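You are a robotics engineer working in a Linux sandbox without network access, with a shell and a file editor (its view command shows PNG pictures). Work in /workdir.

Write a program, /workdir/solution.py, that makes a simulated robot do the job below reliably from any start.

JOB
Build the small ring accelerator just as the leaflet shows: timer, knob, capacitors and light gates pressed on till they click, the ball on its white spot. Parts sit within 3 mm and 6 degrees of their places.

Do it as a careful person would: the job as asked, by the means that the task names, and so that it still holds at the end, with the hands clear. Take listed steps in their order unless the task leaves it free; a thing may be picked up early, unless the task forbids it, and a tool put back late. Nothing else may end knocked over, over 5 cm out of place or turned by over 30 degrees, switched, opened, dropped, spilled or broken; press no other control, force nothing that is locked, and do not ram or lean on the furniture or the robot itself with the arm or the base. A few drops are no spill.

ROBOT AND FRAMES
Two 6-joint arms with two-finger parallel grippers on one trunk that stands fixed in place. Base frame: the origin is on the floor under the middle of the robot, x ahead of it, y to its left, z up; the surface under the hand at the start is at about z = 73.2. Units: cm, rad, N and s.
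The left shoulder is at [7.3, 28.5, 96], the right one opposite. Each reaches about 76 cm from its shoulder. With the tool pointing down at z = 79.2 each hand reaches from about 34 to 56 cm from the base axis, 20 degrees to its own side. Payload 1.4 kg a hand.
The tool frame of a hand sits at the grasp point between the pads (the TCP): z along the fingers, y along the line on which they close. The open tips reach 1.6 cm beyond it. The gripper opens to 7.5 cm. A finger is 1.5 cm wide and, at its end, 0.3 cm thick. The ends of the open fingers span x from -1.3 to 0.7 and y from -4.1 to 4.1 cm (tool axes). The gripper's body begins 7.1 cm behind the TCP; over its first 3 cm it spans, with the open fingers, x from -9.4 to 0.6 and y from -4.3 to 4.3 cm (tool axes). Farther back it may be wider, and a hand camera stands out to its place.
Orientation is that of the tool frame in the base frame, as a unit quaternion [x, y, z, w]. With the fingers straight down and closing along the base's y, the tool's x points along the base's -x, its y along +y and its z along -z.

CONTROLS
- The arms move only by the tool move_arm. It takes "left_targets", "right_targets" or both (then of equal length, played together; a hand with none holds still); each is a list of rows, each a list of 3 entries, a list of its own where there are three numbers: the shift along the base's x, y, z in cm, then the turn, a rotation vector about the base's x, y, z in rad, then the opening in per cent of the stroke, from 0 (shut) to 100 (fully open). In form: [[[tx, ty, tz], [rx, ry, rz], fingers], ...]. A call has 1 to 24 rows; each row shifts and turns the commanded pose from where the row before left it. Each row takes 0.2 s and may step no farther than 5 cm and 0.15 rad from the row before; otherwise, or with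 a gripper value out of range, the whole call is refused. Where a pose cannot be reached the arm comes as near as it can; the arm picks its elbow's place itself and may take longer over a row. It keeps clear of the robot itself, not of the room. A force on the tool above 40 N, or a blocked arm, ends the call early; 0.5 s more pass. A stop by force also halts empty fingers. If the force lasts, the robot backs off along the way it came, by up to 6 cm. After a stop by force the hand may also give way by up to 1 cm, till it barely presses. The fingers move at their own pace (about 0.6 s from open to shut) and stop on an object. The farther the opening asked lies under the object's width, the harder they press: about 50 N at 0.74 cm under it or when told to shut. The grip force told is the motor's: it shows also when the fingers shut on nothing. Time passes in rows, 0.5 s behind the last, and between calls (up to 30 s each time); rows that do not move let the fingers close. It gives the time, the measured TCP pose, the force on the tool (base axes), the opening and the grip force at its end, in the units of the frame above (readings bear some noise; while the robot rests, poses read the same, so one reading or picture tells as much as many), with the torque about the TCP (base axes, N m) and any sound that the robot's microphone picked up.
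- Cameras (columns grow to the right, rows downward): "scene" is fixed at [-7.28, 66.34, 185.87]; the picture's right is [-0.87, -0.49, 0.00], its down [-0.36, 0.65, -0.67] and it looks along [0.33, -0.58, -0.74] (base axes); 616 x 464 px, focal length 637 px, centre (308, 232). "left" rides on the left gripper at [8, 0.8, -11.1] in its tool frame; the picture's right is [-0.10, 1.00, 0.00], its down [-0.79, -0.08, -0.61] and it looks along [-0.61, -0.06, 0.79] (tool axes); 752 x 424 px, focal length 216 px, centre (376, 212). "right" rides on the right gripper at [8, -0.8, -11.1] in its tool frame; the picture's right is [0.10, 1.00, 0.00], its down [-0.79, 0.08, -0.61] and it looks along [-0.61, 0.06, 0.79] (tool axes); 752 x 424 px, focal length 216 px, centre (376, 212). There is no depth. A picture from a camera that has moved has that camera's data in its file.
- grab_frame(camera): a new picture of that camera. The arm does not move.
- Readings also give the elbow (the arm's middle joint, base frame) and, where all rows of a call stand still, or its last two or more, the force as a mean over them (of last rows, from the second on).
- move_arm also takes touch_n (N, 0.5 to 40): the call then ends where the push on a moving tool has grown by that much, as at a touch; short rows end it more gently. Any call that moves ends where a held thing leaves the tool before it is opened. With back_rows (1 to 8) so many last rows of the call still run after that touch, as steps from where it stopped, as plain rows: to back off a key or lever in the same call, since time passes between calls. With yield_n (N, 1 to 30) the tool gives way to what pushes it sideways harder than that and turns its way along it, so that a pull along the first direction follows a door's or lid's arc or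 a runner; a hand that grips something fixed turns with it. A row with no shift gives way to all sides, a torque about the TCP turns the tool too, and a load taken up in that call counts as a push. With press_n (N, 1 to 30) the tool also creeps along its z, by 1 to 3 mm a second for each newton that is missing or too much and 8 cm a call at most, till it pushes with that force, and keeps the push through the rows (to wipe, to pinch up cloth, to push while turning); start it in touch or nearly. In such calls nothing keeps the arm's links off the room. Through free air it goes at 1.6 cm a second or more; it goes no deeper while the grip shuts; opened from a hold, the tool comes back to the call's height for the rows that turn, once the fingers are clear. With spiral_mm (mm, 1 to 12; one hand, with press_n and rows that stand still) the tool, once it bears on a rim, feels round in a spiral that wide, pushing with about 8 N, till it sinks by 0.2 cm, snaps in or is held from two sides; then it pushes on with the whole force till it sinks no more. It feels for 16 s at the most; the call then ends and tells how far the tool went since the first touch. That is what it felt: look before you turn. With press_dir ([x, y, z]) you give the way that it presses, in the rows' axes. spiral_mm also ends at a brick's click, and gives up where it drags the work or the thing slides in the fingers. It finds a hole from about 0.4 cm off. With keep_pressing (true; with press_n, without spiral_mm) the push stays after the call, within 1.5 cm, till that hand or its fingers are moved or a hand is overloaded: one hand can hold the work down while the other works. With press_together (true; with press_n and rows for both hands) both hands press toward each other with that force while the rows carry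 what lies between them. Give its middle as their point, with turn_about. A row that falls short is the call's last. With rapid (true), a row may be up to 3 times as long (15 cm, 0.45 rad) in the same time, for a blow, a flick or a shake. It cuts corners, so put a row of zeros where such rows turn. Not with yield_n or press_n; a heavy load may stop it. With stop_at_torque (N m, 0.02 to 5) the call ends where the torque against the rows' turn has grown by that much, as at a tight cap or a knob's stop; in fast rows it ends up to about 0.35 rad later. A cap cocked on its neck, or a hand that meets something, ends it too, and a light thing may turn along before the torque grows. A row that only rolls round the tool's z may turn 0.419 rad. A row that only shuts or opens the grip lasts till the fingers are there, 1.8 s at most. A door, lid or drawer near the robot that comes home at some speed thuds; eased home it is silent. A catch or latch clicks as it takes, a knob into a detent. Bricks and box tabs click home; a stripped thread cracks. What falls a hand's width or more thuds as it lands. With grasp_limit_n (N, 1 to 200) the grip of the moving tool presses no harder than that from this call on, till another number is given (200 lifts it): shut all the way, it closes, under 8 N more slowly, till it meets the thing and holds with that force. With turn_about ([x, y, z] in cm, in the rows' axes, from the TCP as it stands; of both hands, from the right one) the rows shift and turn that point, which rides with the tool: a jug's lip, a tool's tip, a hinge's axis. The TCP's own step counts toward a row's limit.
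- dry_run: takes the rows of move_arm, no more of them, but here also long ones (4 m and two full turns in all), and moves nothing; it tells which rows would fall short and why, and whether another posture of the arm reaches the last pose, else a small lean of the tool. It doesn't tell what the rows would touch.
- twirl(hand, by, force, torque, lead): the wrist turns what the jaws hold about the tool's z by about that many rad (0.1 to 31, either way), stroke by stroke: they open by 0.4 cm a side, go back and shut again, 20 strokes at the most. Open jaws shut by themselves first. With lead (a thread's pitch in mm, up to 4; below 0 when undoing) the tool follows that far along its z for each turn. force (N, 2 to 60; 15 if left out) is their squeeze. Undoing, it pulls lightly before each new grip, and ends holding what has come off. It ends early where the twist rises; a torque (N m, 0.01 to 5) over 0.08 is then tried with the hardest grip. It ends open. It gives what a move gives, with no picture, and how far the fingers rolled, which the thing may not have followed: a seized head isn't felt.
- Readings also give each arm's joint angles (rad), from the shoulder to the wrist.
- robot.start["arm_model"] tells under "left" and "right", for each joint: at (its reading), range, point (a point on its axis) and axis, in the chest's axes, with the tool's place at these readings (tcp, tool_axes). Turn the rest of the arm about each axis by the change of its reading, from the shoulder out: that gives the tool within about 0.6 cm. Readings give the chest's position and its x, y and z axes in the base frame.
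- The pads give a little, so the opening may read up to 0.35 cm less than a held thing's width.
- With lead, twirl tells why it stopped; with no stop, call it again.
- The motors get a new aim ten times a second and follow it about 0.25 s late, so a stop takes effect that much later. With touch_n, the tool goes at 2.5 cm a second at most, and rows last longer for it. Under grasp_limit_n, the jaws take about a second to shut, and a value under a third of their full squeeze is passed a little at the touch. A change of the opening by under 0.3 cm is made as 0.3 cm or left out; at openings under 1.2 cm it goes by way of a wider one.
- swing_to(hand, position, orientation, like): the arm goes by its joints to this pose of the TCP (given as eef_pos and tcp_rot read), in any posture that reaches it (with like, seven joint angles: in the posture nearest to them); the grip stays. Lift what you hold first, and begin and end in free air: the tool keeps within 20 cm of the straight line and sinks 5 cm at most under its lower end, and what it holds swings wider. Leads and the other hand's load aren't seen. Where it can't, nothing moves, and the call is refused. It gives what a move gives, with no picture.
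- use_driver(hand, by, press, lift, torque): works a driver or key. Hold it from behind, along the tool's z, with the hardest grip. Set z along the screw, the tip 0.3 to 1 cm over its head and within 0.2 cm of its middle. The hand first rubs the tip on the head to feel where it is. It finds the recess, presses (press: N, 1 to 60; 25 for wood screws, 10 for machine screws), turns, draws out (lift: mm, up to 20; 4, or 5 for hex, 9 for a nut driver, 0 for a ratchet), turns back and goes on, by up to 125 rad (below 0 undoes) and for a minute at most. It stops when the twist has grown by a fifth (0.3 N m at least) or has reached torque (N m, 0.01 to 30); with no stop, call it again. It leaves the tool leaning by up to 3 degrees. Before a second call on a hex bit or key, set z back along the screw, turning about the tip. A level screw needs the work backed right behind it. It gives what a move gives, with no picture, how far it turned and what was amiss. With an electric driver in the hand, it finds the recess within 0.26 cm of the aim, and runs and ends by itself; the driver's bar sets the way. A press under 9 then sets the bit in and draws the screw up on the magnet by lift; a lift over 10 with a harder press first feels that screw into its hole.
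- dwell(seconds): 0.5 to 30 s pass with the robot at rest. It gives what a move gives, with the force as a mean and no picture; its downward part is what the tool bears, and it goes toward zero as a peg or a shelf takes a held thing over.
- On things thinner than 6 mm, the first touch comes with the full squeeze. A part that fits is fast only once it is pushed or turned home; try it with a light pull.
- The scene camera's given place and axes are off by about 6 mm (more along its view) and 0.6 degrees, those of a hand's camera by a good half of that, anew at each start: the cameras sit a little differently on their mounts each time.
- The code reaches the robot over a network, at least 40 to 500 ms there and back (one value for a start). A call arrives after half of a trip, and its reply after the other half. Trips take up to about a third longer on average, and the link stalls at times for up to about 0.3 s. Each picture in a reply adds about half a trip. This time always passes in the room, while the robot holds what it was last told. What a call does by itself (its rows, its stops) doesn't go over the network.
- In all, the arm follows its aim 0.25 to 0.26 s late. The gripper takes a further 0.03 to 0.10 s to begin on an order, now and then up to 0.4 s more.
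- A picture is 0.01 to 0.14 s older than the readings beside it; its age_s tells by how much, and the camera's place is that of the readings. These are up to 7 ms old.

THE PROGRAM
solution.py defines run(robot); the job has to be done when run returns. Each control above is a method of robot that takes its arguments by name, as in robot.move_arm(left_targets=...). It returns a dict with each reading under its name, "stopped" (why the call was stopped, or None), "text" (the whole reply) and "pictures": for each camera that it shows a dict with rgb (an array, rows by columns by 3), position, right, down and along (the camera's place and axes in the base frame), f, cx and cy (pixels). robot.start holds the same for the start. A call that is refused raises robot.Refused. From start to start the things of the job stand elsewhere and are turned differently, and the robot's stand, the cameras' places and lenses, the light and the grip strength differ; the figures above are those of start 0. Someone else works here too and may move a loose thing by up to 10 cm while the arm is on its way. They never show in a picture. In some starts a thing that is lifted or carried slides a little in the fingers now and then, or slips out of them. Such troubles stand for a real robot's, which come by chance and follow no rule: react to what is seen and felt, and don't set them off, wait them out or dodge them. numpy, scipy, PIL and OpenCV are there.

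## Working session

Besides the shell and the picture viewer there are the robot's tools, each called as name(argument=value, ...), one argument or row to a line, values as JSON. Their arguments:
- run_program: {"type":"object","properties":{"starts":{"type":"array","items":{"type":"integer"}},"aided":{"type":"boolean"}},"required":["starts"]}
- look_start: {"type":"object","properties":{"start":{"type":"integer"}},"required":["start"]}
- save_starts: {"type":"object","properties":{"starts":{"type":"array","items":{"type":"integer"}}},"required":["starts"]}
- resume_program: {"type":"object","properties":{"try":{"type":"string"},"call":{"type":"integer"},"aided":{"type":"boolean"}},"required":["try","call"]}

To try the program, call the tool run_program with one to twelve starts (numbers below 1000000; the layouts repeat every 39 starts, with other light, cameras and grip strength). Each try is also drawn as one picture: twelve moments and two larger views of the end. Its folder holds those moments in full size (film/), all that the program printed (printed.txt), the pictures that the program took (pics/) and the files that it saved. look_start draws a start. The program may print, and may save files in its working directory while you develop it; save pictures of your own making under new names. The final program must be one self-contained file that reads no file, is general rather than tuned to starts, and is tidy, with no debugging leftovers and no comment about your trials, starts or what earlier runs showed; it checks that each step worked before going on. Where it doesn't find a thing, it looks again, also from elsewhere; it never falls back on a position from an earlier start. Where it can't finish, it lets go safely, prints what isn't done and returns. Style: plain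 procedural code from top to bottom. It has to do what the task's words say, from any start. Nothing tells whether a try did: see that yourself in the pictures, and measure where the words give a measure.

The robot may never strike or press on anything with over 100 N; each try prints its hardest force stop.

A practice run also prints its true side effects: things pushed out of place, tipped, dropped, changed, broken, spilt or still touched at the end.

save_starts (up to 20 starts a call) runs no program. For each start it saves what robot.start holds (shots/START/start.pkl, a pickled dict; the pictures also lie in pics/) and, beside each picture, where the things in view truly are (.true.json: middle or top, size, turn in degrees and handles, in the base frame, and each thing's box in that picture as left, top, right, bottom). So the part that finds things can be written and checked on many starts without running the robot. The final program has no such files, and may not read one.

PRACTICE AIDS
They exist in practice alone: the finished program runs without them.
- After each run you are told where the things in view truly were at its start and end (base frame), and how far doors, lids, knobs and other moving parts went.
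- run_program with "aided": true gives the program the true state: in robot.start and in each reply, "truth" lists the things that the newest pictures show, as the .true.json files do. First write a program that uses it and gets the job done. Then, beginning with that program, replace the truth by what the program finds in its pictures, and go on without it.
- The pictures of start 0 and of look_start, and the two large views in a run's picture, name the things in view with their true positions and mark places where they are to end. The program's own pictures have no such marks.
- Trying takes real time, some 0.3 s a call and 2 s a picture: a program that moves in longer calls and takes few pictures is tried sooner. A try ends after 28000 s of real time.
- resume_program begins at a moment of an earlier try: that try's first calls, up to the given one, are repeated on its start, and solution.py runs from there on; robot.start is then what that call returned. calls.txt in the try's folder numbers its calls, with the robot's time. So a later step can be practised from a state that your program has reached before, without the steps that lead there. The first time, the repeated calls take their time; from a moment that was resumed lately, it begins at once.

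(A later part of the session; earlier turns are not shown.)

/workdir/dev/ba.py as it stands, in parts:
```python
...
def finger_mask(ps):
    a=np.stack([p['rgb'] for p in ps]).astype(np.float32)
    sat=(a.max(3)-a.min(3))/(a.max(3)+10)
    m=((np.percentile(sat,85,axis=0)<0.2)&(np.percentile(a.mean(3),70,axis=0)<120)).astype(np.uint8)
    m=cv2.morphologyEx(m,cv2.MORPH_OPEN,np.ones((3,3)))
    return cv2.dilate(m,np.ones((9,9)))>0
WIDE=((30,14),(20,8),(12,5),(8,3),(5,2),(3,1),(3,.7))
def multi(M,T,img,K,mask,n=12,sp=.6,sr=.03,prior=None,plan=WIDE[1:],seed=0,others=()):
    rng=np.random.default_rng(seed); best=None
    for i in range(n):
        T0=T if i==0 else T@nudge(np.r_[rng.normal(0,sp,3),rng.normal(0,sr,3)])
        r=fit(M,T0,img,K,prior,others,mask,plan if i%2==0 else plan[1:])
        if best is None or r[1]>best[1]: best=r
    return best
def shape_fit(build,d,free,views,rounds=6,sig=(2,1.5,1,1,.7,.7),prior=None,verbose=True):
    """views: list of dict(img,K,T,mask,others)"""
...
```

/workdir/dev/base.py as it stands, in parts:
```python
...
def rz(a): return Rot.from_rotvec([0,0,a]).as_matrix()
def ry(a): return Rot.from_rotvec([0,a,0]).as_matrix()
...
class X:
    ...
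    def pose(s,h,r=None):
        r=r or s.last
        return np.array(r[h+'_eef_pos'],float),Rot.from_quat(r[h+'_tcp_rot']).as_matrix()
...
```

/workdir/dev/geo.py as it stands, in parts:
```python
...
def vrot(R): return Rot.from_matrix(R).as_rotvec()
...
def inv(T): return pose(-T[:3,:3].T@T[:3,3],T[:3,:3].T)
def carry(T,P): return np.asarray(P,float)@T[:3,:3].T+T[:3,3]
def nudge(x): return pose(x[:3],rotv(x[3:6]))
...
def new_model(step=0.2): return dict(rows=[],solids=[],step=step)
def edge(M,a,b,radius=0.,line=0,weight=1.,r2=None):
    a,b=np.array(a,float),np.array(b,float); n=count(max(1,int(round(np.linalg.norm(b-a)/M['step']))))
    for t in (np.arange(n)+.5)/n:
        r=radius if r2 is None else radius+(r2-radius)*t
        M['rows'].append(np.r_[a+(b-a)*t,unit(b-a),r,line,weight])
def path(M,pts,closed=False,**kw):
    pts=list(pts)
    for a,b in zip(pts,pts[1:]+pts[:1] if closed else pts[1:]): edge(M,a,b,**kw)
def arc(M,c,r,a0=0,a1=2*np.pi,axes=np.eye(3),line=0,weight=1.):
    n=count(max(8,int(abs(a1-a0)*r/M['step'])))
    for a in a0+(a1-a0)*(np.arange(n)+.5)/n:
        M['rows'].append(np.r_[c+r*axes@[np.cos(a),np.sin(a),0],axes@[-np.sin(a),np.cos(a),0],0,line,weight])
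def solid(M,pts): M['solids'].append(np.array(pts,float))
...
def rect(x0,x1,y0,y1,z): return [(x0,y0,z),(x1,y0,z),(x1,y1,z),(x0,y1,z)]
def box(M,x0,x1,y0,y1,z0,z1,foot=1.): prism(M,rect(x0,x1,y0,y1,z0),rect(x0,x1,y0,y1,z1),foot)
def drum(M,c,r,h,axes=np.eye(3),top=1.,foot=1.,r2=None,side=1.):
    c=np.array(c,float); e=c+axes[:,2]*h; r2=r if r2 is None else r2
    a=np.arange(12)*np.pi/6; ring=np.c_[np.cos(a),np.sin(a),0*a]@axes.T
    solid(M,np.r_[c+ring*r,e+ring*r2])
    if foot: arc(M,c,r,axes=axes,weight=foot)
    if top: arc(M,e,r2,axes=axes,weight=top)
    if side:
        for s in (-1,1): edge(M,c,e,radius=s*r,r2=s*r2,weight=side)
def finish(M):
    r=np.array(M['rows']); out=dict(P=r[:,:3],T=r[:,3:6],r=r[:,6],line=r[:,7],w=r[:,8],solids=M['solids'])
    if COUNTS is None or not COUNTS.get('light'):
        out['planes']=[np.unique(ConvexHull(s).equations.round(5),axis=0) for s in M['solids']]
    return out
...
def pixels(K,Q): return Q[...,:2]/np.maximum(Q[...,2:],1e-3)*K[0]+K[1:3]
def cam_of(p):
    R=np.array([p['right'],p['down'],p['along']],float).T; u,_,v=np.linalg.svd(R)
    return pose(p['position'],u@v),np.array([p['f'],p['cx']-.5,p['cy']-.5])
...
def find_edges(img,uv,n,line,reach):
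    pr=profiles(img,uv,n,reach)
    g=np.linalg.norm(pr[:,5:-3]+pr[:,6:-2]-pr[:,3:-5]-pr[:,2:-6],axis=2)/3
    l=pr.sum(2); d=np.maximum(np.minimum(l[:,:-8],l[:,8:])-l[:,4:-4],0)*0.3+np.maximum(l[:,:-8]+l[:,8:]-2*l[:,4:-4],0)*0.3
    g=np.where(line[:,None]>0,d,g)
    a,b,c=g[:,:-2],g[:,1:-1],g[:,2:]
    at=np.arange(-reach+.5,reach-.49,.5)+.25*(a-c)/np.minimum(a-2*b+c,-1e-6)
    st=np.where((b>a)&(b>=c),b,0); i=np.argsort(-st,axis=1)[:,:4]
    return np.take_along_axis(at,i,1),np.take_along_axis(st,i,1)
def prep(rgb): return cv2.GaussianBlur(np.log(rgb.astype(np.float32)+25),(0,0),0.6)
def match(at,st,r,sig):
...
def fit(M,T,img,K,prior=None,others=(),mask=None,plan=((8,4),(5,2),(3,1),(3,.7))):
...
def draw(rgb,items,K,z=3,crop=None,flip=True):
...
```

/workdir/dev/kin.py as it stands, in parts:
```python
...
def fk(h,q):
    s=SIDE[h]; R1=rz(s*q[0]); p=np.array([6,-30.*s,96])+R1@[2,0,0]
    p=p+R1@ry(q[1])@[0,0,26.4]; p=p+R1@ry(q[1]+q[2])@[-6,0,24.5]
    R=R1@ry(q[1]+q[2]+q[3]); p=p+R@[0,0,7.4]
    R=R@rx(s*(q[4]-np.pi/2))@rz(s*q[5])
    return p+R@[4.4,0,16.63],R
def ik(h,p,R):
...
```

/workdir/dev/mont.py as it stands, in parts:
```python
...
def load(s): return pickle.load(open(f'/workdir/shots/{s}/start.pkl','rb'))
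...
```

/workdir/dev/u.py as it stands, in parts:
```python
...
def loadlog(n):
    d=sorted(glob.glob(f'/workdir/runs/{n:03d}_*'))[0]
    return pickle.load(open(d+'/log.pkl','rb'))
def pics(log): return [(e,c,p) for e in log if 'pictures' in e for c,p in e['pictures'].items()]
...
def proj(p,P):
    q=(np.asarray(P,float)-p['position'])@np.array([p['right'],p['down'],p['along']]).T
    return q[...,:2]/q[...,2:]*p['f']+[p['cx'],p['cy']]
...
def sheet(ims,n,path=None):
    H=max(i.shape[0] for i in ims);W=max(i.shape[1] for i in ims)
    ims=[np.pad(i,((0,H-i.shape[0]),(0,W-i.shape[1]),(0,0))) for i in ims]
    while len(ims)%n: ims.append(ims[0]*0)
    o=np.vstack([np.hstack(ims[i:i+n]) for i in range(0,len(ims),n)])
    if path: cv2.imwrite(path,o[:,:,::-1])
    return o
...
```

View /workdir/v/a.png

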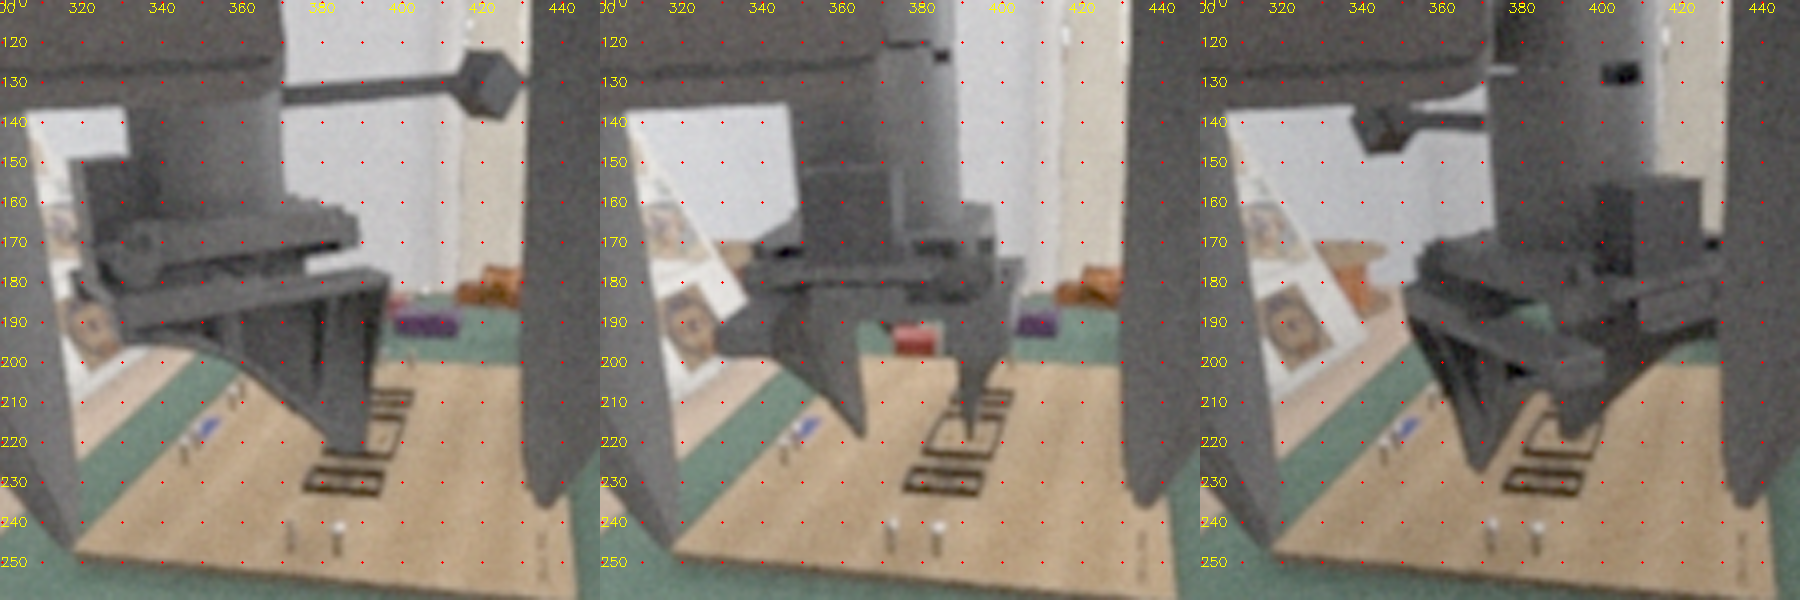

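```bash
cd /workdir/dev; cat >> shapes.py <<'E'
def G(d): return type('g',(),d)
XAX=np.array([[0,0,1.],[1,0,0],[0,1,0]])
def eyelet(M,x,y,r,h,hole,foot=.5):
    drum(M,(x,y,0),r,h,foot=foot); arc(M,np.array([x,y,h]),hole)
COIL=dict(L=4.95,x0=1.9,w=1.6,h=2.6,gt=.9,gf=.5,fz=1.9,fr=2.2,az=2.7,f0=1.6,wr=1.9,ex=3.8,ey=2.7,er=.9,eh=.5,hr=.3,nw=.55,sx=3.6,sy=1.25,sr=.18,sh=.55,br=.85)
def coil(d):
    M=new_model(); g=G(d)
    prof=[(-g.w,0),(-g.w,g.h),(-g.gt,g.h),(-g.gf,g.fz),(g.gf,g.fz),(g.gt,g.h),(g.w,g.h),(g.w,0)]
    for s in (-1,1):
        a=[(s*g.x0,y,z) for y,z in prof]; b=[(s*g.L,y,z) for y,z in prof]
        path(M,b); edge(M,b[0],b[-1],weight=.5)
        for i,(p,q) in enumerate(zip(a,b)): edge(M,p,q,weight=.5 if i in (0,7,3,4) else 1)
        for i in (0,6): edge(M,a[i],a[i+1])
        for idx in ((0,1,2,3,7),(7,6,5,4,0),(0,3,4,7)): solid(M,[a[i] for i in idx]+[b[i] for i in idx])
        drum(M,(s*g.f0,0,g.az),g.fr,s*(g.x0-g.f0),XAX)
        eyelet(M,s*g.ex,-g.ey,g.er,g.eh,g.hr)
        solid(M,rect(s*g.ex-g.nw,s*g.ex+g.nw,-g.ey,-g.w,0)+rect(s*g.ex-g.nw,s*g.ex+g.nw,-g.ey,-g.w,g.eh))
        drum(M,(-g.sx,s*g.sy,g.h),g.sr,g.sh,top=0,foot=0)
    drum(M,(-g.f0,0,g.az),g.wr,2*g.f0,XAX,top=0,foot=0)
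    return finish(M)
CURVE=dict(ri=6.4,ro=9.6,h=2.6,gi=7.1,go=8.9,fi=7.5,fo=8.5,fz=1.9,e=.05,ex=10.7,ey=1.2,er=.9,eh=.5,hr=.3,nw=.55)
def curve(d):
    M=new_model(); g=G(d)
    prof=[(g.ri,0),(g.ri,g.h),(g.gi,g.h),(g.fi,g.fz),(g.fo,g.fz),(g.go,g.h),(g.ro,g.h),(g.ro,0)]
    def sec(a): return [(r*np.cos(a),r*np.sin(a),z) for r,z in prof]
    a0=g.e/8; a1=np.pi/2-a0
    for i,(r,z) in enumerate(prof): arc(M,np.array([0,0,z]),r,a0,a1,weight=.5 if i in (0,7,3,4) else 1)
    for a in (a0,a1): path(M,sec(a)); edge(M,sec(a)[0],sec(a)[-1],weight=.5)
    an=np.linspace(a0,a1,13)
    for p,q in zip(an,an[1:]):
        for idx in ((0,1,2,3),(7,6,5,4),(0,3,4,7)): solid(M,[sec(p)[i] for i in idx]+[sec(q)[i] for i in idx])
    for x,y in ((g.ex,g.ey),(g.ey,g.ex)): eyelet(M,x,y,g.er,g.eh,g.hr)
    for z in (rect(9.4,g.ex,g.ey-g.nw,g.ey+g.nw,0)+rect(9.4,g.ex,g.ey-g.nw,g.ey+g.nw,g.eh),): solid(M,z); solid(M,np.array(z)[:,[1,0,2]])
    return finish(M)
CLIP=dict(ex=1.2,er=.8,eh=.8,hr=.3,px=.6,py=.7,h=3.3)
def clip(d):
    M=new_model(.15); g=G(d)
    box(M,-g.px,g.px,-g.py,g.py,0,g.h,foot=.5)
    for s in (-1,1): eyelet(M,s*g.ex,0,g.er,g.eh,g.hr)
    return finish(M)
GATE=dict(bx=.7,by=1.7,z1=1.35,h=2.7,lx=.55,ly0=.8,ly1=1.7,z0=.95,ty=1.25,tr=.45,led=.28)
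def gate(d):
    M=new_model(.15); g=G(d)
    box(M,-g.bx,g.bx,-g.by,g.by,g.z1,g.h); arc(M,np.array([0,0,g.h+.03]),g.led,weight=.5)
    for s in (-1,1):
        box(M,-g.lx,g.lx,s*g.ly0,s*g.ly1,g.z0,g.z1); drum(M,(0,s*g.ty,0),g.tr,g.z0,top=0)
    return finish(M)
CAP=dict(a=1.1,b=2.0,h=3.4)
def cap(d):
    M=new_model(); g=G(d); box(M,-g.a,g.a,-g.b,g.b,0,g.h); return finish(M)
TIMER=dict(a=3.2,b=2.0,h=2.6,x0=-2.8,x1=.5,y0=-.2,y1=1.3,sx=1.8,sy=0,wr=.6,wh=.1,sr=.27,sh=1.2)
def timer(d):
    M=new_model(); g=G(d); box(M,-g.a,g.a,-g.b,g.b,0,g.h,foot=.5); path(M,rect(g.x0,g.x1,g.y0,g.y1,g.h),True)
    drum(M,(g.sx,g.sy,g.h),g.wr,g.wh,foot=0); drum(M,(g.sx,g.sy,g.h+g.wh),g.sr,g.sh,top=0,foot=0)
    return finish(M)
KNOB=dict(r=.95,h=1.9,rt=.85,c=.15)
def knob(d):
    M=new_model(.12); g=G(d); drum(M,(0,0,0),g.r,g.h-g.c,top=0,foot=.5); drum(M,(0,0,g.h-g.c),g.rt,g.c,foot=0,side=0); return finish(M)
E
cat > cal4.py <<'E'
exec(open('/workdir/dev/base.py').read()); exec(open('/workdir/dev/kin.py').read())
from ba import *
NOM=pose([8.05,-.805,-11.15],Rot.from_matrix(np.array([[0.0975,-0.7873,-0.609],[0.9952,0.0771,0.0597],[0,-0.6119,0.791]])).as_matrix())
M0=pose([7.99,-.756,-11.18],NOM[:3,:3])
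B=pose([41.2,-23.7,74.4],rz(np.radians(-92))); Bx=B@nudge(np.r_[.193,-.918,-.331,np.radians([-.369,.127,-.317])])
def true_cam(p):
    C,K=cam_of(p); T=C@inv(M0); q=ik('right',T[:3,3],T[:3,:3])+np.radians([-.323,.361,.585,1.2,-.286,-2.531])
    return B@inv(Bx)@pose(*fk('right',q))@M0@nudge(np.r_[-.199,.283,-.737,np.radians([.402,.2,.109])]),K
E
cat > t.py <<'E'
from cal4 import *
A=pics(loadlog(5))
masks={h:finger_mask([p for e,c,p in A if c==h]) for h in ('left','right')}
def search(M,W,views,n=40,sp=.5,sy=.25):
    rng=np.random.default_rng(0); best=None
    for i in range(n):
        Wi=pose(W[:3,3]+np.r_[rng.normal(0,sp,2),0],rz(rng.normal(0,sy))@W[:3,:3]); v=views[0]
        T,s,H=fit(M,inv(v['C'])@Wi,v['img'],v['K'],np.diag([3,3,3,300,300,300.]),mask=v['mask'],plan=WIDE[2:])
        if best is None or s>best[0]: best=(s,v['C']@T)
    return best[1]
lie=lambda h,t: pose([-h/2,0,t/2],ry(np.pi/2))
jobs=dict(
 orange=(coil,COIL,pose([31.6,-67.2,73.2],rz(np.radians(-20)))@pose([0,.7,0]),['L','ex','sh','br','nw'],1),
 timer=(timer,TIMER,pose([38.7,-55.6,73.2],rz(np.radians(-5))),['a','sh'],1),
 cap=(cap,CAP,pose([43.3,-62,73.2],rz(np.radians(-145)))@lie(3.4,2.2),['b'],0),
 gate=(gate,GATE,pose([52.2,-54.2,73.2],rz(np.radians(-43+180)))@lie(2.8,1.4),['by'],3),
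 knob=(knob,KNOB,pose([22.3,-58.3,73.2]),[],1),
 curve=(curve,CURVE,pose([33.7,9.4,73.2],rz(np.radians(-160)))@pose([-7.1,0,0],rz(-np.pi/4)),['ro','nw'],1),
 clip=(clip,CLIP,pose([40,22.9,73.2],rz(np.radians(-111))),['ex'],1))
ims=[]; out={}
for n in sys.argv[1:]:
    build,d,W,fixed,first=jobs[n]; views=[]
    for e,c,p in A:
        if e['tag']=='pic'+n:
            C,K=true_cam(p) if c=='right' else cam_of(p); views.append(dict(img=prep(p['rgb']),K=K,C=C,mask=masks[c],p=p,c=c))
    M=build(d); W0=W; W=search(M,W,views[first:],sy=.5 if n=='cap' else .1); print(n,W[:3,3],np.degrees(vrot(W[:3,:3]@W0[:3,:3].T)))
    for v in views:
        if v['c']=='right': v['T']=multi(M,inv(v['C'])@W,v['img'],v['K'],v['mask'],n=6,sp=.15,sr=.01,prior=np.diag([10,10,10,3000,3000,3000.]),plan=WIDE[3:])[0]
        else: v['T']=multi(M,inv(v['C'])@W0,v['img'],v['K'],v['mask'],n=40,sp=.6,sr=.03,prior=np.diag([1,1,1,300,300,300.]))[0]
    d=shape_fit(build,d,[k for k in d if k not in fixed],views,rounds=8,sig=(2.5,2,1.5,1.5,1,1,.7),prior=np.diag([30,30,30,3000,3000,3000.]))
    M=build(d); print(np.array([(v['C']@v['T'])[:3,3] for v in views]).round(2).tolist())
    for v in (views[0],views[len(views)//2],views[-2]):
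        im=draw(v['p']['rgb'],[(M,v['T'])],v['K'],5); s=min(1,600/im.shape[1],420/im.shape[0]); ims.append(cv2.resize(im,None,fx=s,fy=s,interpolation=cv2.INTER_AREA))
sheet(ims,3 if len(ims)<10 else 6,'../v/a.png')
E
python3 t.py orange curve timer
```

```text
orange [ 31.75  -67.017  73.63 ] [-0.836  1.564  0.363]
x0=1.816(2) w=1.625(2) h=2.522(7) gt=0.767(2) gf=0.436(25) fz=1.903(16) fr=2.291(3) az=2.612(7) f0=1.461(2) wr=1.948(3) ey=2.661(5) er=0.923(2) eh=0.490(9) hr=0.257(4) sx=3.490(6) sy=1.176(9) sr=0.116(5)
score [0.74 0.76 0.7  0.62 0.81 0.72 0.78] rms 0.397
[[31.67, -66.96, 73.51], [31.77, -67.01, 73.72], [31.84, -67.15, 73.56], [31.68, -67.17, 73.59], [31.75, -67.0, 73.71], [31.54, -66.94, 73.66], [31.71, -67.06, 73.68]]
curve [40.279 11.078 73.052] [-1.796  1.806 -0.429]
ri=6.399(3) h=2.549(6) gi=7.203(3) go=8.751(2) fi=7.553(4) fo=8.432(3) fz=1.918(7) e=0.056(5) ex=10.682(3) ey=1.205(5) er=0.898(2) eh=0.539(6) hr=0.285(3)
score [0.72 0.77 0.7  0.84 0.71 0.73 0.85 0.72 0.81] rms 0.363
[[40.57, 11.46, 73.32], [40.3, 11.16, 73.42], [40.39, 11.56, 73.65], [39.9, 11.15, 73.5], [39.89, 11.17, 73.82], [39.76, 10.65, 73.55], [40.26, 10.87, 73.74], [39.76, 10.54, 73.18], [40.41, 10.72, 73.73]]
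timer [ 38.808 -55.003  73.035] [ 1.312  4.544 -0.714]
b=2.004(2) h=2.326(7) x0=-2.762(6) x1=0.580(6) y0=-0.357(4) y1=1.147(4) sx=1.919(5) sy=0.000(5) wr=0.618(4) wh=0.263(8) sr=0.296(5)
score [0.77 0.86 0.71 0.78 0.69 0.69 0.8  0.69 0.84] rms 0.375
[[38.82, -54.91, 73.35], [38.93, -54.97, 73.4], [39.13, -55.17, 73.32], [38.78, -54.84, 73.47], [39.4, -55.02, 73.34], [39.13, -54.99, 73.33], [38.84, -54.86, 73.53], [39.1, -54.48, 73.08], [39.01, -54.85, 73.41]]
```

View /workdir/v/a.png

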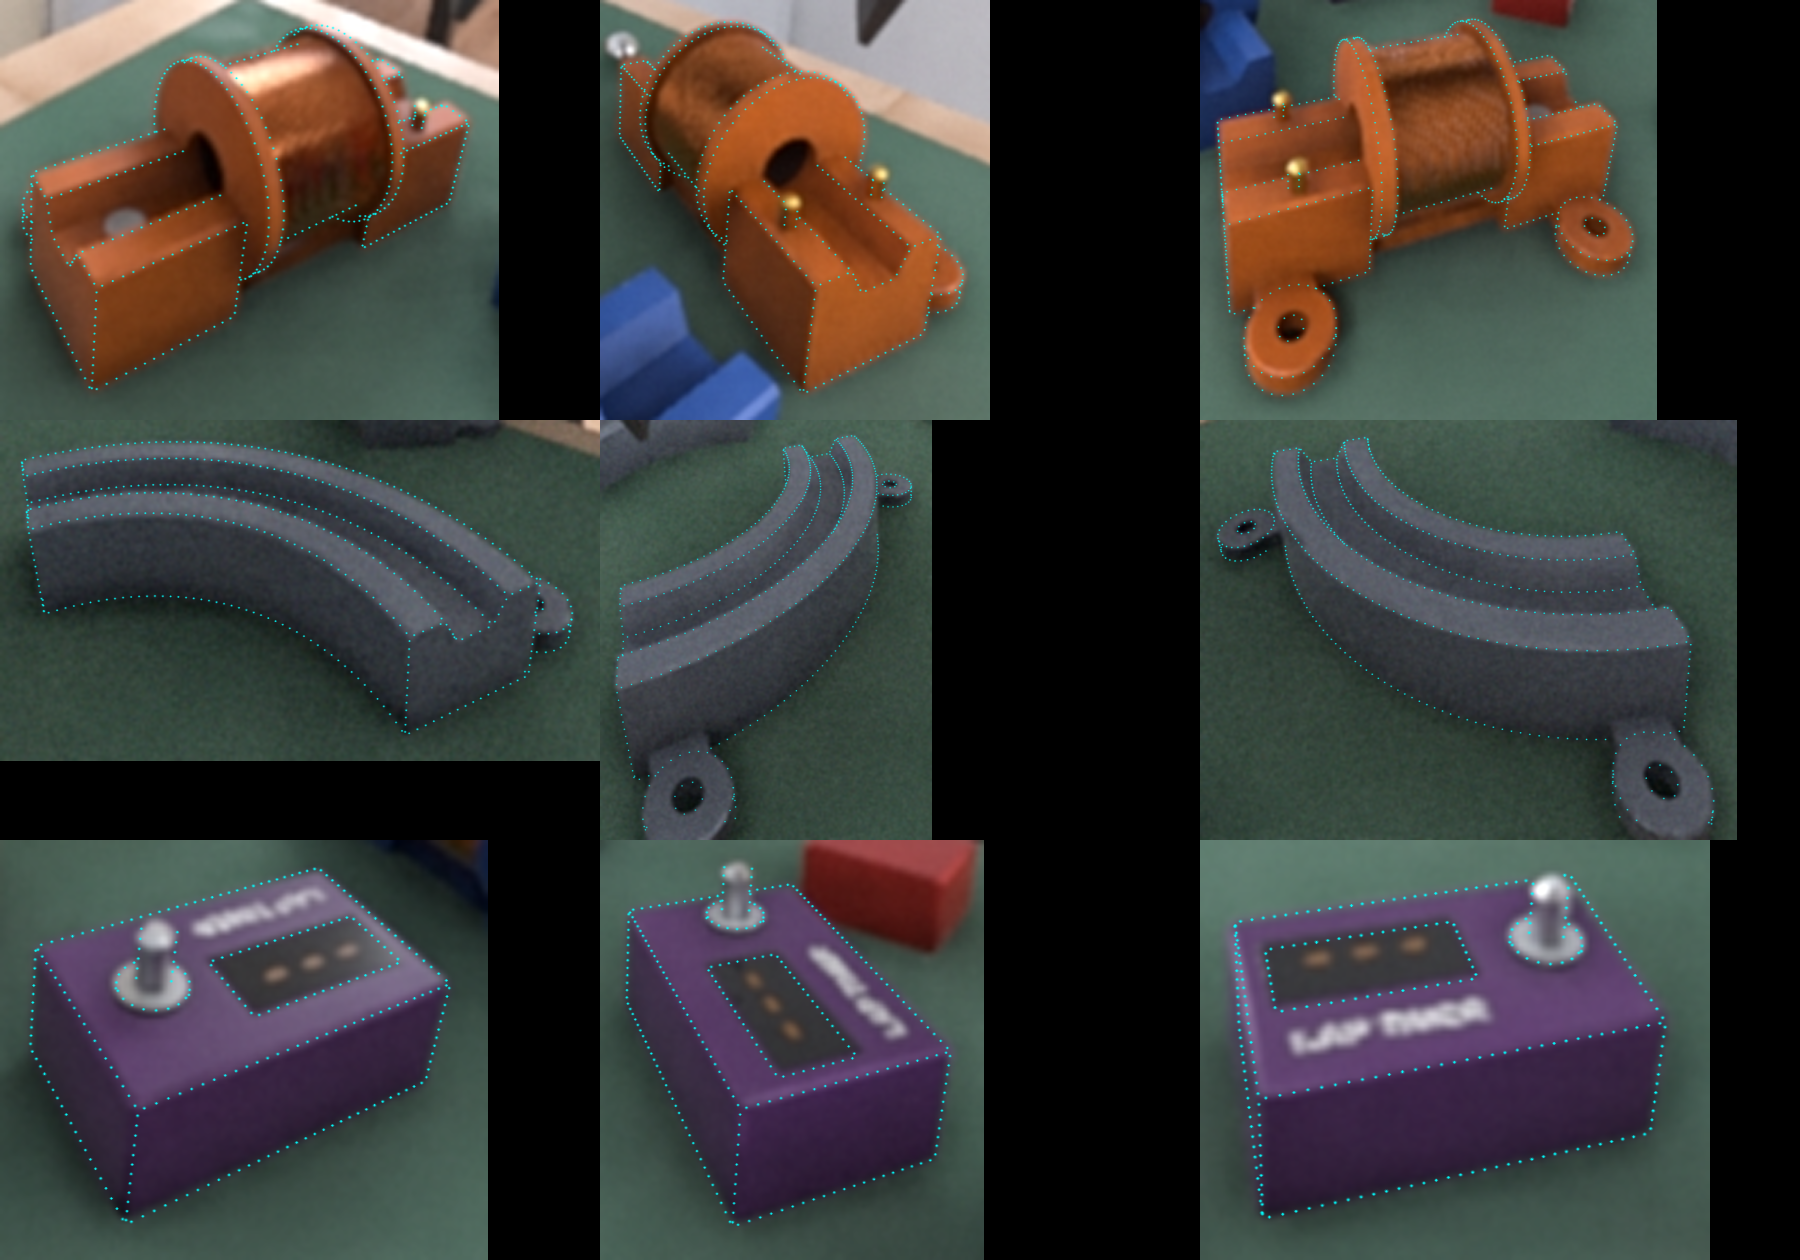

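```bash
cd /workdir/dev; python3 t.py cap gate knob clip; cat > t2.py <<'E'
from cal4 import *
A=pics(loadlog(5)); D=pickle.load(open('../v/board5.pkl','rb')); P=[p for e,c,p in A if e['tag']=='picboard']
ims=[]
for i,pin in ((8,(-3.8,-10.7)),(8,(6.2,-10.7)),(22,(15.7,1.2)),(24,(-15.7,1.2))):
    T=D[i][2]; p=P[i]; K=cam_of(p)[1]; pts=np.array([[*pin,z] for z in (0,1,1.5,1.7,1.9)]); uv=pixels(K,carry(T,pts)); c=uv[1].round().astype(int)
    if c.min()<22 or c[0]>730: print('out',i,c); continue
    a=cv2.resize(p['rgb'][c[1]-22:c[1]+22,c[0]-18:c[0]+18],None,fx=8,fy=8,interpolation=cv2.INTER_CUBIC)
    for u,v in (uv-c+[18.5,22.5])*8: cv2.circle(a,(int(u),int(v)),2,(255,0,0),-1)
    ims.append(a[::-1,::-1])
for j in (17,20):
    p=A[j][2]; u,v=proj(p,[28.4,-56.4,75]); 
for e,c,p in A:
    if e['tag']=='picblue':
        u,v=proj(p,[28.4,-56.4,75]); ims.append(cv2.resize(cv2.getRectSubPix(p['rgb'],(200,160),(float(u),float(v))),None,fx=1.8,fy=1.8)[::-1,::-1])
sheet(ims[:3]+ims[-2:],5,'../v/b.png')
E
python3 t2.py
```

```text
cap [ 45.048 -61.132  72.194] [-0.936 -1.233 -3.672]
a=1.076(9) h=3.170(11)
score [0.72 0.36 0.31 0.32 0.7  0.23 0.34] rms 0.377
[[45.03, -61.17, 72.02], [45.15, -61.65, 72.3], [45.31, -61.1, 72.69], [45.2, -61.24, 71.76], [44.68, -60.83, 72.9], [45.03, -61.37, 72.03], [45.09, -61.26, 72.72]]
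gate [ 53.422 -55.394  74.234] [-3.88  -4.138 -0.531]
bx=0.621(4) z1=1.366(7) h=2.809(8) lx=0.625(8) ly0=0.791(8) ly1=1.691(6) z0=0.920(8) ty=1.220(5) tr=0.416(4) led=0.314(13)
score [0.69 0.71 0.67 0.65 0.73] rms 0.388
[[53.6, -55.61, 73.93], [53.68, -55.62, 73.99], [53.62, -55.4, 73.85], [53.46, -55.39, 74.16], [53.31, -55.29, 73.68]]
knob [ 22.167 -57.775  73.697] [-1.973  1.203 -7.684]
r=0.964(5) h=1.710(17) rt=0.936(3) c=0.150(89)
score [0.81 0.84 0.66 0.84 0.76 0.8 ] rms 0.351
[[21.83, -57.76, 73.45], [21.96, -57.88, 72.97], [22.02, -58.23, 73.13], [22.0, -57.54, 74.63], [22.07, -57.8, 73.97], [22.09, -57.88, 73.8]]
clip [40.22  22.823 73.742] [-1.724  0.566 -0.232]
er=0.844(2) eh=0.687(8) hr=0.266(3) px=0.605(2) py=0.738(2) h=3.350(11)
score [0.78 0.82 0.78 0.83 0.74 0.69 0.8  0.75 0.75] rms 0.381
[[40.19, 22.57, 72.76], [40.22, 22.7, 73.53], [40.27, 22.8, 73.32], [39.84, 22.51, 73.36], [40.03, 22.5, 73.54], [40.37, 22.33, 72.71], [40.32, 22.46, 73.55], [40.06, 22.67, 72.33], [40.49, 22.4, 73.43]]
```

View /workdir/v/a.png

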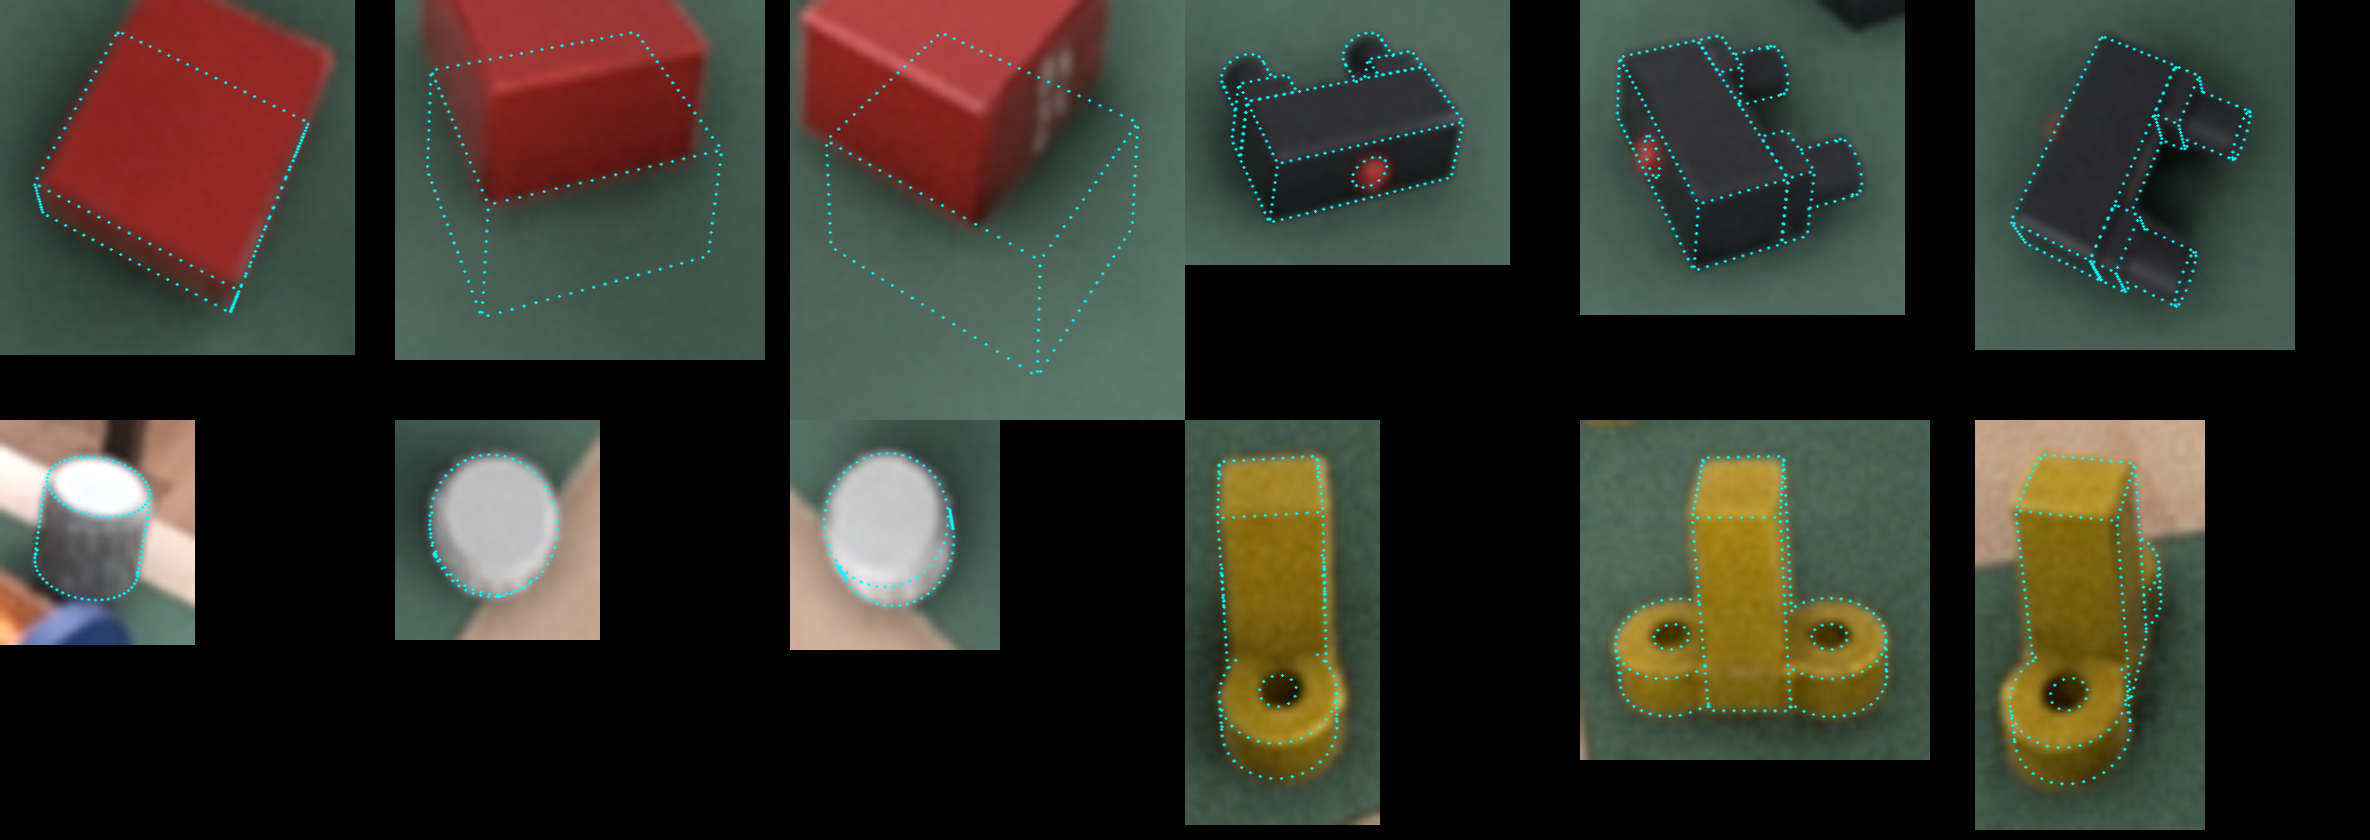

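View /workdir/v/b.png

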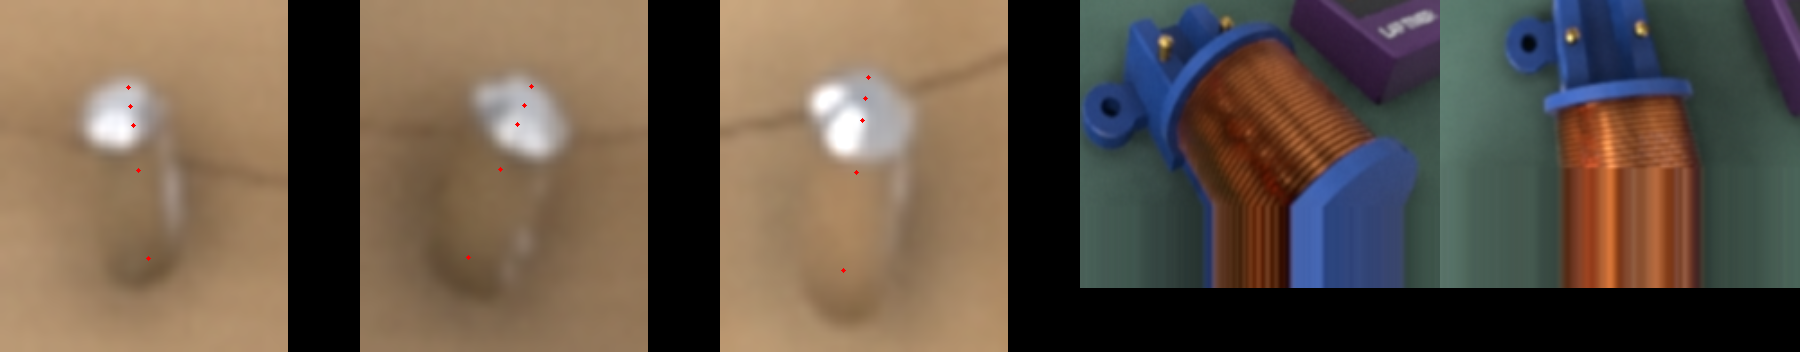

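```bash
cd /workdir/dev; python3 - <<'E'
s=open('geo.py').read()
s=s.replace("""    st=np.where((b>a)&(b>=c),b,0); i=""","""    level=(pr[:,3:-7]+pr[:,7:-3]).mean(2)/2
    st=np.where((b>a)&(b>=c),b,0)/(level+FLOOR)/GAM; i=""")
s=s.replace("def prep(rgb): return cv2.GaussianBlur(np.log(rgb.astype(np.float32)+25),(0,0),0.6)","import os\nGAM=float(os.environ.get('GAM',1)); FLOOR=(50/255)**GAM*.5\ndef prep(rgb): return cv2.GaussianBlur((rgb.astype(np.float32)/255)**GAM,(0,0),0.5)")
open('geo.py','w').write(s)
s=open('t.py').read()
s=s.replace("pose([43.3,-62,73.2],rz(np.radians(-145)))","pose([43.4,-62,73.4],rz(np.radians(-145)))").replace("sy=.5 if n=='cap' else .1","sy=.5 if n=='cap' else .1,sp=.2 if n=='cap' else .5")
open('t.py','w').write(s)
E
for g in 1 1.5 2.2; do echo GAM $g; GAM=$g python3 t.py orange curve timer gate clip knob| grep "=\|rms" | sed 's/([0-9]*)//g; s/score \[.*\]//' | paste - -; done
```

```text
GAM 1
x0=1.812 w=1.618 h=2.534 gt=0.772 gf=0.439 fz=1.912 fr=2.289 az=2.629 f0=1.470 wr=1.961 ey=2.673 er=0.910 eh=0.514 hr=0.284 sx=3.475 sy=1.282 sr=0.095	 rms 0.367
ri=6.416 h=2.556 gi=7.199 go=8.761 fi=7.555 fo=8.439 fz=1.921 e=0.067 ex=10.691 ey=1.216 er=0.891 eh=0.564 hr=0.302	 rms 0.365
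b=2.010 h=2.333 x0=-2.823 x1=0.589 y0=-0.399 y1=1.155 sx=1.923 sy=-0.029 wr=0.610 wh=0.241 sr=0.278	 rms 0.398
bx=0.630 z1=1.388 h=2.850 lx=0.617 ly0=0.848 ly1=1.687 z0=0.919 ty=1.221 tr=0.419 led=0.279	 rms 0.359
er=0.850 eh=0.709 hr=0.292 px=0.605 py=0.748 h=3.259	 rms 0.333
r=0.969 h=1.695 rt=0.898 c=0.150	 rms 0.361
GAM 1.5
x0=1.808 w=1.614 h=2.537 gt=0.776 gf=0.438 fz=1.919 fr=2.289 az=2.631 f0=1.478 wr=1.970 ey=2.683 er=0.902 eh=0.523 hr=0.303 sx=3.484 sy=1.275 sr=0.090	 rms 0.355
ri=6.427 h=2.567 gi=7.199 go=8.768 fi=7.558 fo=8.441 fz=1.930 e=0.067 ex=10.696 ey=1.217 er=0.887 eh=0.581 hr=0.315	 rms 0.363
b=2.014 h=2.360 x0=-2.862 x1=0.603 y0=-0.396 y1=1.184 sx=1.928 sy=-0.031 wr=0.605 wh=0.234 sr=0.257	 rms 0.389
bx=0.635 z1=1.351 h=2.770 lx=0.613 ly0=0.817 ly1=1.692 z0=0.909 ty=1.214 tr=0.410 led=0.250	 rms 0.369
er=0.840 eh=0.719 hr=0.306 px=0.604 py=0.737 h=3.268	 rms 0.339
r=0.969 h=1.694 rt=0.893 c=0.150	 rms 0.354
GAM 2.2
x0=1.806 w=1.609 h=2.532 gt=0.783 gf=0.436 fz=1.912 fr=2.291 az=2.617 f0=1.488 wr=1.991 ey=2.695 er=0.892 eh=0.525 hr=0.322 sx=3.490 sy=1.274 sr=0.086	 rms 0.357
ri=6.445 h=2.584 gi=7.200 go=8.779 fi=7.564 fo=8.441 fz=1.945 e=0.067 ex=10.706 ey=1.216 er=0.879 eh=0.602 hr=0.327	 rms 0.362
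b=2.018 h=2.317 x0=-2.783 x1=0.637 y0=-0.414 y1=1.206 sx=1.948 sy=-0.010 wr=0.599 wh=0.239 sr=0.265	 rms 0.358
bx=0.642 z1=1.361 h=2.777 lx=0.617 ly0=0.816 ly1=1.690 z0=0.913 ty=1.212 tr=0.412 led=0.217	 rms 0.371
er=0.829 eh=0.724 hr=0.321 px=0.600 py=0.729 h=3.273	 rms 0.34
r=0.970 h=1.701 rt=0.892 c=0.150	 rms 0.359
```

```bash
cd /workdir/dev; python3 -c "
from u import *
seen={}
for e in loadlog(5):
  for t in e.get('truth',[]): seen[(t['name'],tuple(t['centre']))]=t
for k,t in seen.items():
  if k[0] not in ('lock clip','track curve'): print(t)
"; cat > reach.py <<'E'
from u import *
for s in range(20):
    T=json.load(open(f'/workdir/shots/{s}/pics/000_scene.true.json'))['things']
    b=T[0]; B=Rot.from_euler('z',b['yaw'],degrees=True).as_matrix()[:2,:2]; c=np.array(b['centre'][:2])
    pins=np.array([(-5,-10.7),(5,-10.7),(15.7,0),(5,10.7),(-5,10.7),(-15.7,0)])@B.T+c
    dl=lambda p:np.linalg.norm(np.array(p)[...,:2]-[6,30],axis=-1).round(); dr=lambda p:np.linalg.norm(np.array(p)[...,:2]-[6,-30],axis=-1).round()
    f=lambda ps:' '.join('%d/%d'%(dl(p),dr(p)) for p in ps)
    print(s,'PINS',f(pins),'| CURVE',f([t['centre'] for t in T if 'curve' in t['name']]),'| CLIP',f([t['centre'] for t in T if 'clip' in t['name']]),'| R',f([t['centre'] for t in T[1:] if 'clip' not in t['name'] and 'curve' not in t['name']]))
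E
python3 reach.py
```

```text
{'name': 'ring board', 'centre': [41.2, -23.7, 74.7], 'size': [35.2, 25.6, 2.9], 'yaw': -92.0, 'tilt': 0, 'foot_top_z': [73.2, 76.1]}
{'name': 'orange coil stage', 'centre': [31.6, -67.2, 75.6], 'size': [9.9, 5.8, 4.9], 'yaw': -20.0, 'tilt': 0, 'foot_top_z': [73.2, 78.1]}
{'name': 'blue coil stage', 'centre': [27.4, -49.7, 75.6], 'size': [9.9, 5.8, 4.9], 'yaw': -88.0, 'tilt': 0, 'foot_top_z': [73.2, 78.1]}
{'name': 'running ball', 'centre': [40.6, -70.0, 73.9], 'size': [1.4, 1.4, 1.4], 'yaw': -163.0, 'tilt': 0, 'foot_top_z': [73.2, 74.6]}
{'name': 'light gate', 'centre': [52.2, -54.2, 73.9], 'size': [1.4, 3.4, 2.8], 'yaw': -43.0, 'tilt': 90, 'foot_top_z': [73.2, 74.6]}
{'name': 'light gate', 'centre': [58.7, -54.8, 73.9], 'size': [1.4, 3.4, 2.8], 'yaw': 54.0, 'tilt': 90, 'foot_top_z': [73.2, 74.6]}
{'name': 'blue coil stage', 'centre': [28.4, -56.4, 75.6], 'size': [9.9, 5.8, 4.9], 'yaw': -96.0, 'tilt': 0, 'foot_top_z': [73.2, 78.1]}
{'name': 'film capacitor', 'centre': [48.8, -46.0, 74.3], 'size': [2.2, 4.0, 3.4], 'yaw': 97.0, 'tilt': 90, 'foot_top_z': [73.2, 75.4]}
{'name': 'film capacitor', 'centre': [43.5, -61.3, 74.3], 'size': [2.2, 4.0, 3.4], 'yaw': 121.0, 'tilt': 90, 'foot_top_z': [73.2, 75.4]}
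0 PINS 63/24 72/25 86/39 83/46 75/45 60/37 | CURVE 36/33 43/35 49/42 60/54 | CLIP 35/47 46/60 53/59 53/70 34/57 23/49 | R 98/42 114/56 118/65 82/26 99/51
1 PINS 47/24 56/18 70/27 67/38 59/42 44/39 | CURVE 23/44 32/47 39/53 47/57 | CLIP 52/71 67/71 43/76 18/57 35/68 29/69 | R 100/48 86/34 77/48 83/38 95/40
2 PINS 53/49 45/41 48/26 62/31 68/41 68/54 | CURVE 30/46 36/53 42/60 50/64 | CLIP 19/56 56/81 61/69 41/72 29/65 21/64 | R 81/33 78/46 105/63 67/23 97/42
3 PINS 53/26 62/22 76/33 73/43 66/45 51/41 | CURVE 32/44 39/47 45/54 55/63 | CLIP 43/65 26/56 20/60 34/34 40/69 58/80 | R 100/44 82/32 101/54 108/57 102/48
4 PINS 54/27 63/24 78/36 75/46 67/47 52/42 | CURVE 32/38 35/48 47/56 59/63 | CLIP 21/57 35/63 29/63 46/70 45/74 53/74 | R 101/45 83/29 106/53 96/52 100/58
5 PINS 53/33 62/30 77/41 75/51 68/53 53/48 | CURVE 29/51 41/52 49/65 64/77 | CLIP 29/65 47/73 55/75 36/64 42/75 52/56 | R 87/44 80/30 101/60 106/65 113/71
6 PINS 37/34 45/25 60/29 58/43 52/48 37/48 | CURVE 19/54 27/57 37/66 55/71 | CLIP 15/68 42/79 24/70 25/75 44/74 37/77 | R 77/31 70/21 83/31 76/45 79/24
7 PINS 54/27 63/24 77/35 75/45 68/47 52/42 | CURVE 32/42 36/48 45/51 59/61 | CLIP 57/74 23/57 40/71 43/62 47/65 45/69 | R 91/42 83/30 97/45 101/56 105/63
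8 PINS 39/29 48/22 62/28 58/41 50/46 35/44 | CURVE 15/61 26/65 35/76 45/85 | CLIP 25/76 42/66 30/79 38/89 53/57 60/83 | R 77/49 69/15 79/26 87/53 91/50
9 PINS 66/35 72/45 72/58 57/52 49/43 52/28 | CURVE 32/51 40/54 51/62 60/74 | CLIP 45/78 34/64 34/71 44/69 24/63 29/66 | R 89/55 76/31 110/64 87/47 71/33
10 PINS 52/23 61/19 75/31 72/40 64/42 49/37 | CURVE 30/40 36/44 44/50 44/70 | CLIP 33/66 47/58 44/22 57/60 32/55 59/55 | R 101/43 83/28 94/35 84/48 111/60
11 PINS 59/22 68/22 82/36 78/43 70/43 55/36 | CURVE 34/34 35/43 45/45 51/51 | CLIP 39/56 15/53 29/54 63/59 26/59 46/66 | R 93/44 91/34 96/54 111/62 78/22
12 PINS 77/29 80/38 76/46 61/36 56/26 64/15 | CURVE 31/39 41/39 48/42 46/58 | CLIP 23/43 67/56 22/49 51/32 31/55 35/52 | R 94/42 111/53 117/62 90/32 107/53
13 PINS 49/25 58/20 72/31 68/41 60/44 45/40 | CURVE 23/46 32/48 39/52 46/58 | CLIP 39/67 17/62 51/76 45/74 54/66 30/62 | R 84/30 96/38 92/42 107/56 86/44
14 PINS 56/23 65/21 79/34 75/43 67/44 52/37 | CURVE 35/40 41/45 49/49 55/60 | CLIP 23/48 38/57 52/77 63/67 66/64 43/65 | R 91/41 85/32 118/65 109/56 108/62
15 PINS 54/34 62/31 77/41 75/52 68/54 53/49 | CURVE 40/72 36/47 52/66 62/80 | CLIP 32/57 38/61 47/51 23/62 53/75 57/60 | R 95/43 80/32 84/41 93/48 114/72
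16 PINS 49/43 56/51 60/66 46/65 37/58 34/44 | CURVE 25/65 36/78 43/80 56/91 | CLIP 47/73 35/65 67/105 52/96 49/97 30/77 | R 78/43 58/39 74/47 74/60 79/56
17 PINS 46/29 55/23 69/31 66/43 59/47 44/44 | CURVE 24/47 31/51 37/57 53/68 | CLIP 18/48 18/64 46/76 53/83 26/64 32/69 | R 82/25 78/32 96/40 94/41 94/36
18 PINS 70/25 74/35 72/46 57/39 51/30 56/16 | CURVE 34/35 40/40 45/45 53/51 | CLIP 23/44 51/63 26/47 31/61 33/54 54/70 | R 90/36 90/47 103/50 75/21 90/32
19 PINS 57/18 67/17 80/31 75/38 67/39 52/32 | CURVE 34/36 46/70 47/42 57/63 | CLIP 25/54 44/52 21/46 60/51 36/45 32/49 | R 92/42 88/32 98/43 120/71 86/47
```

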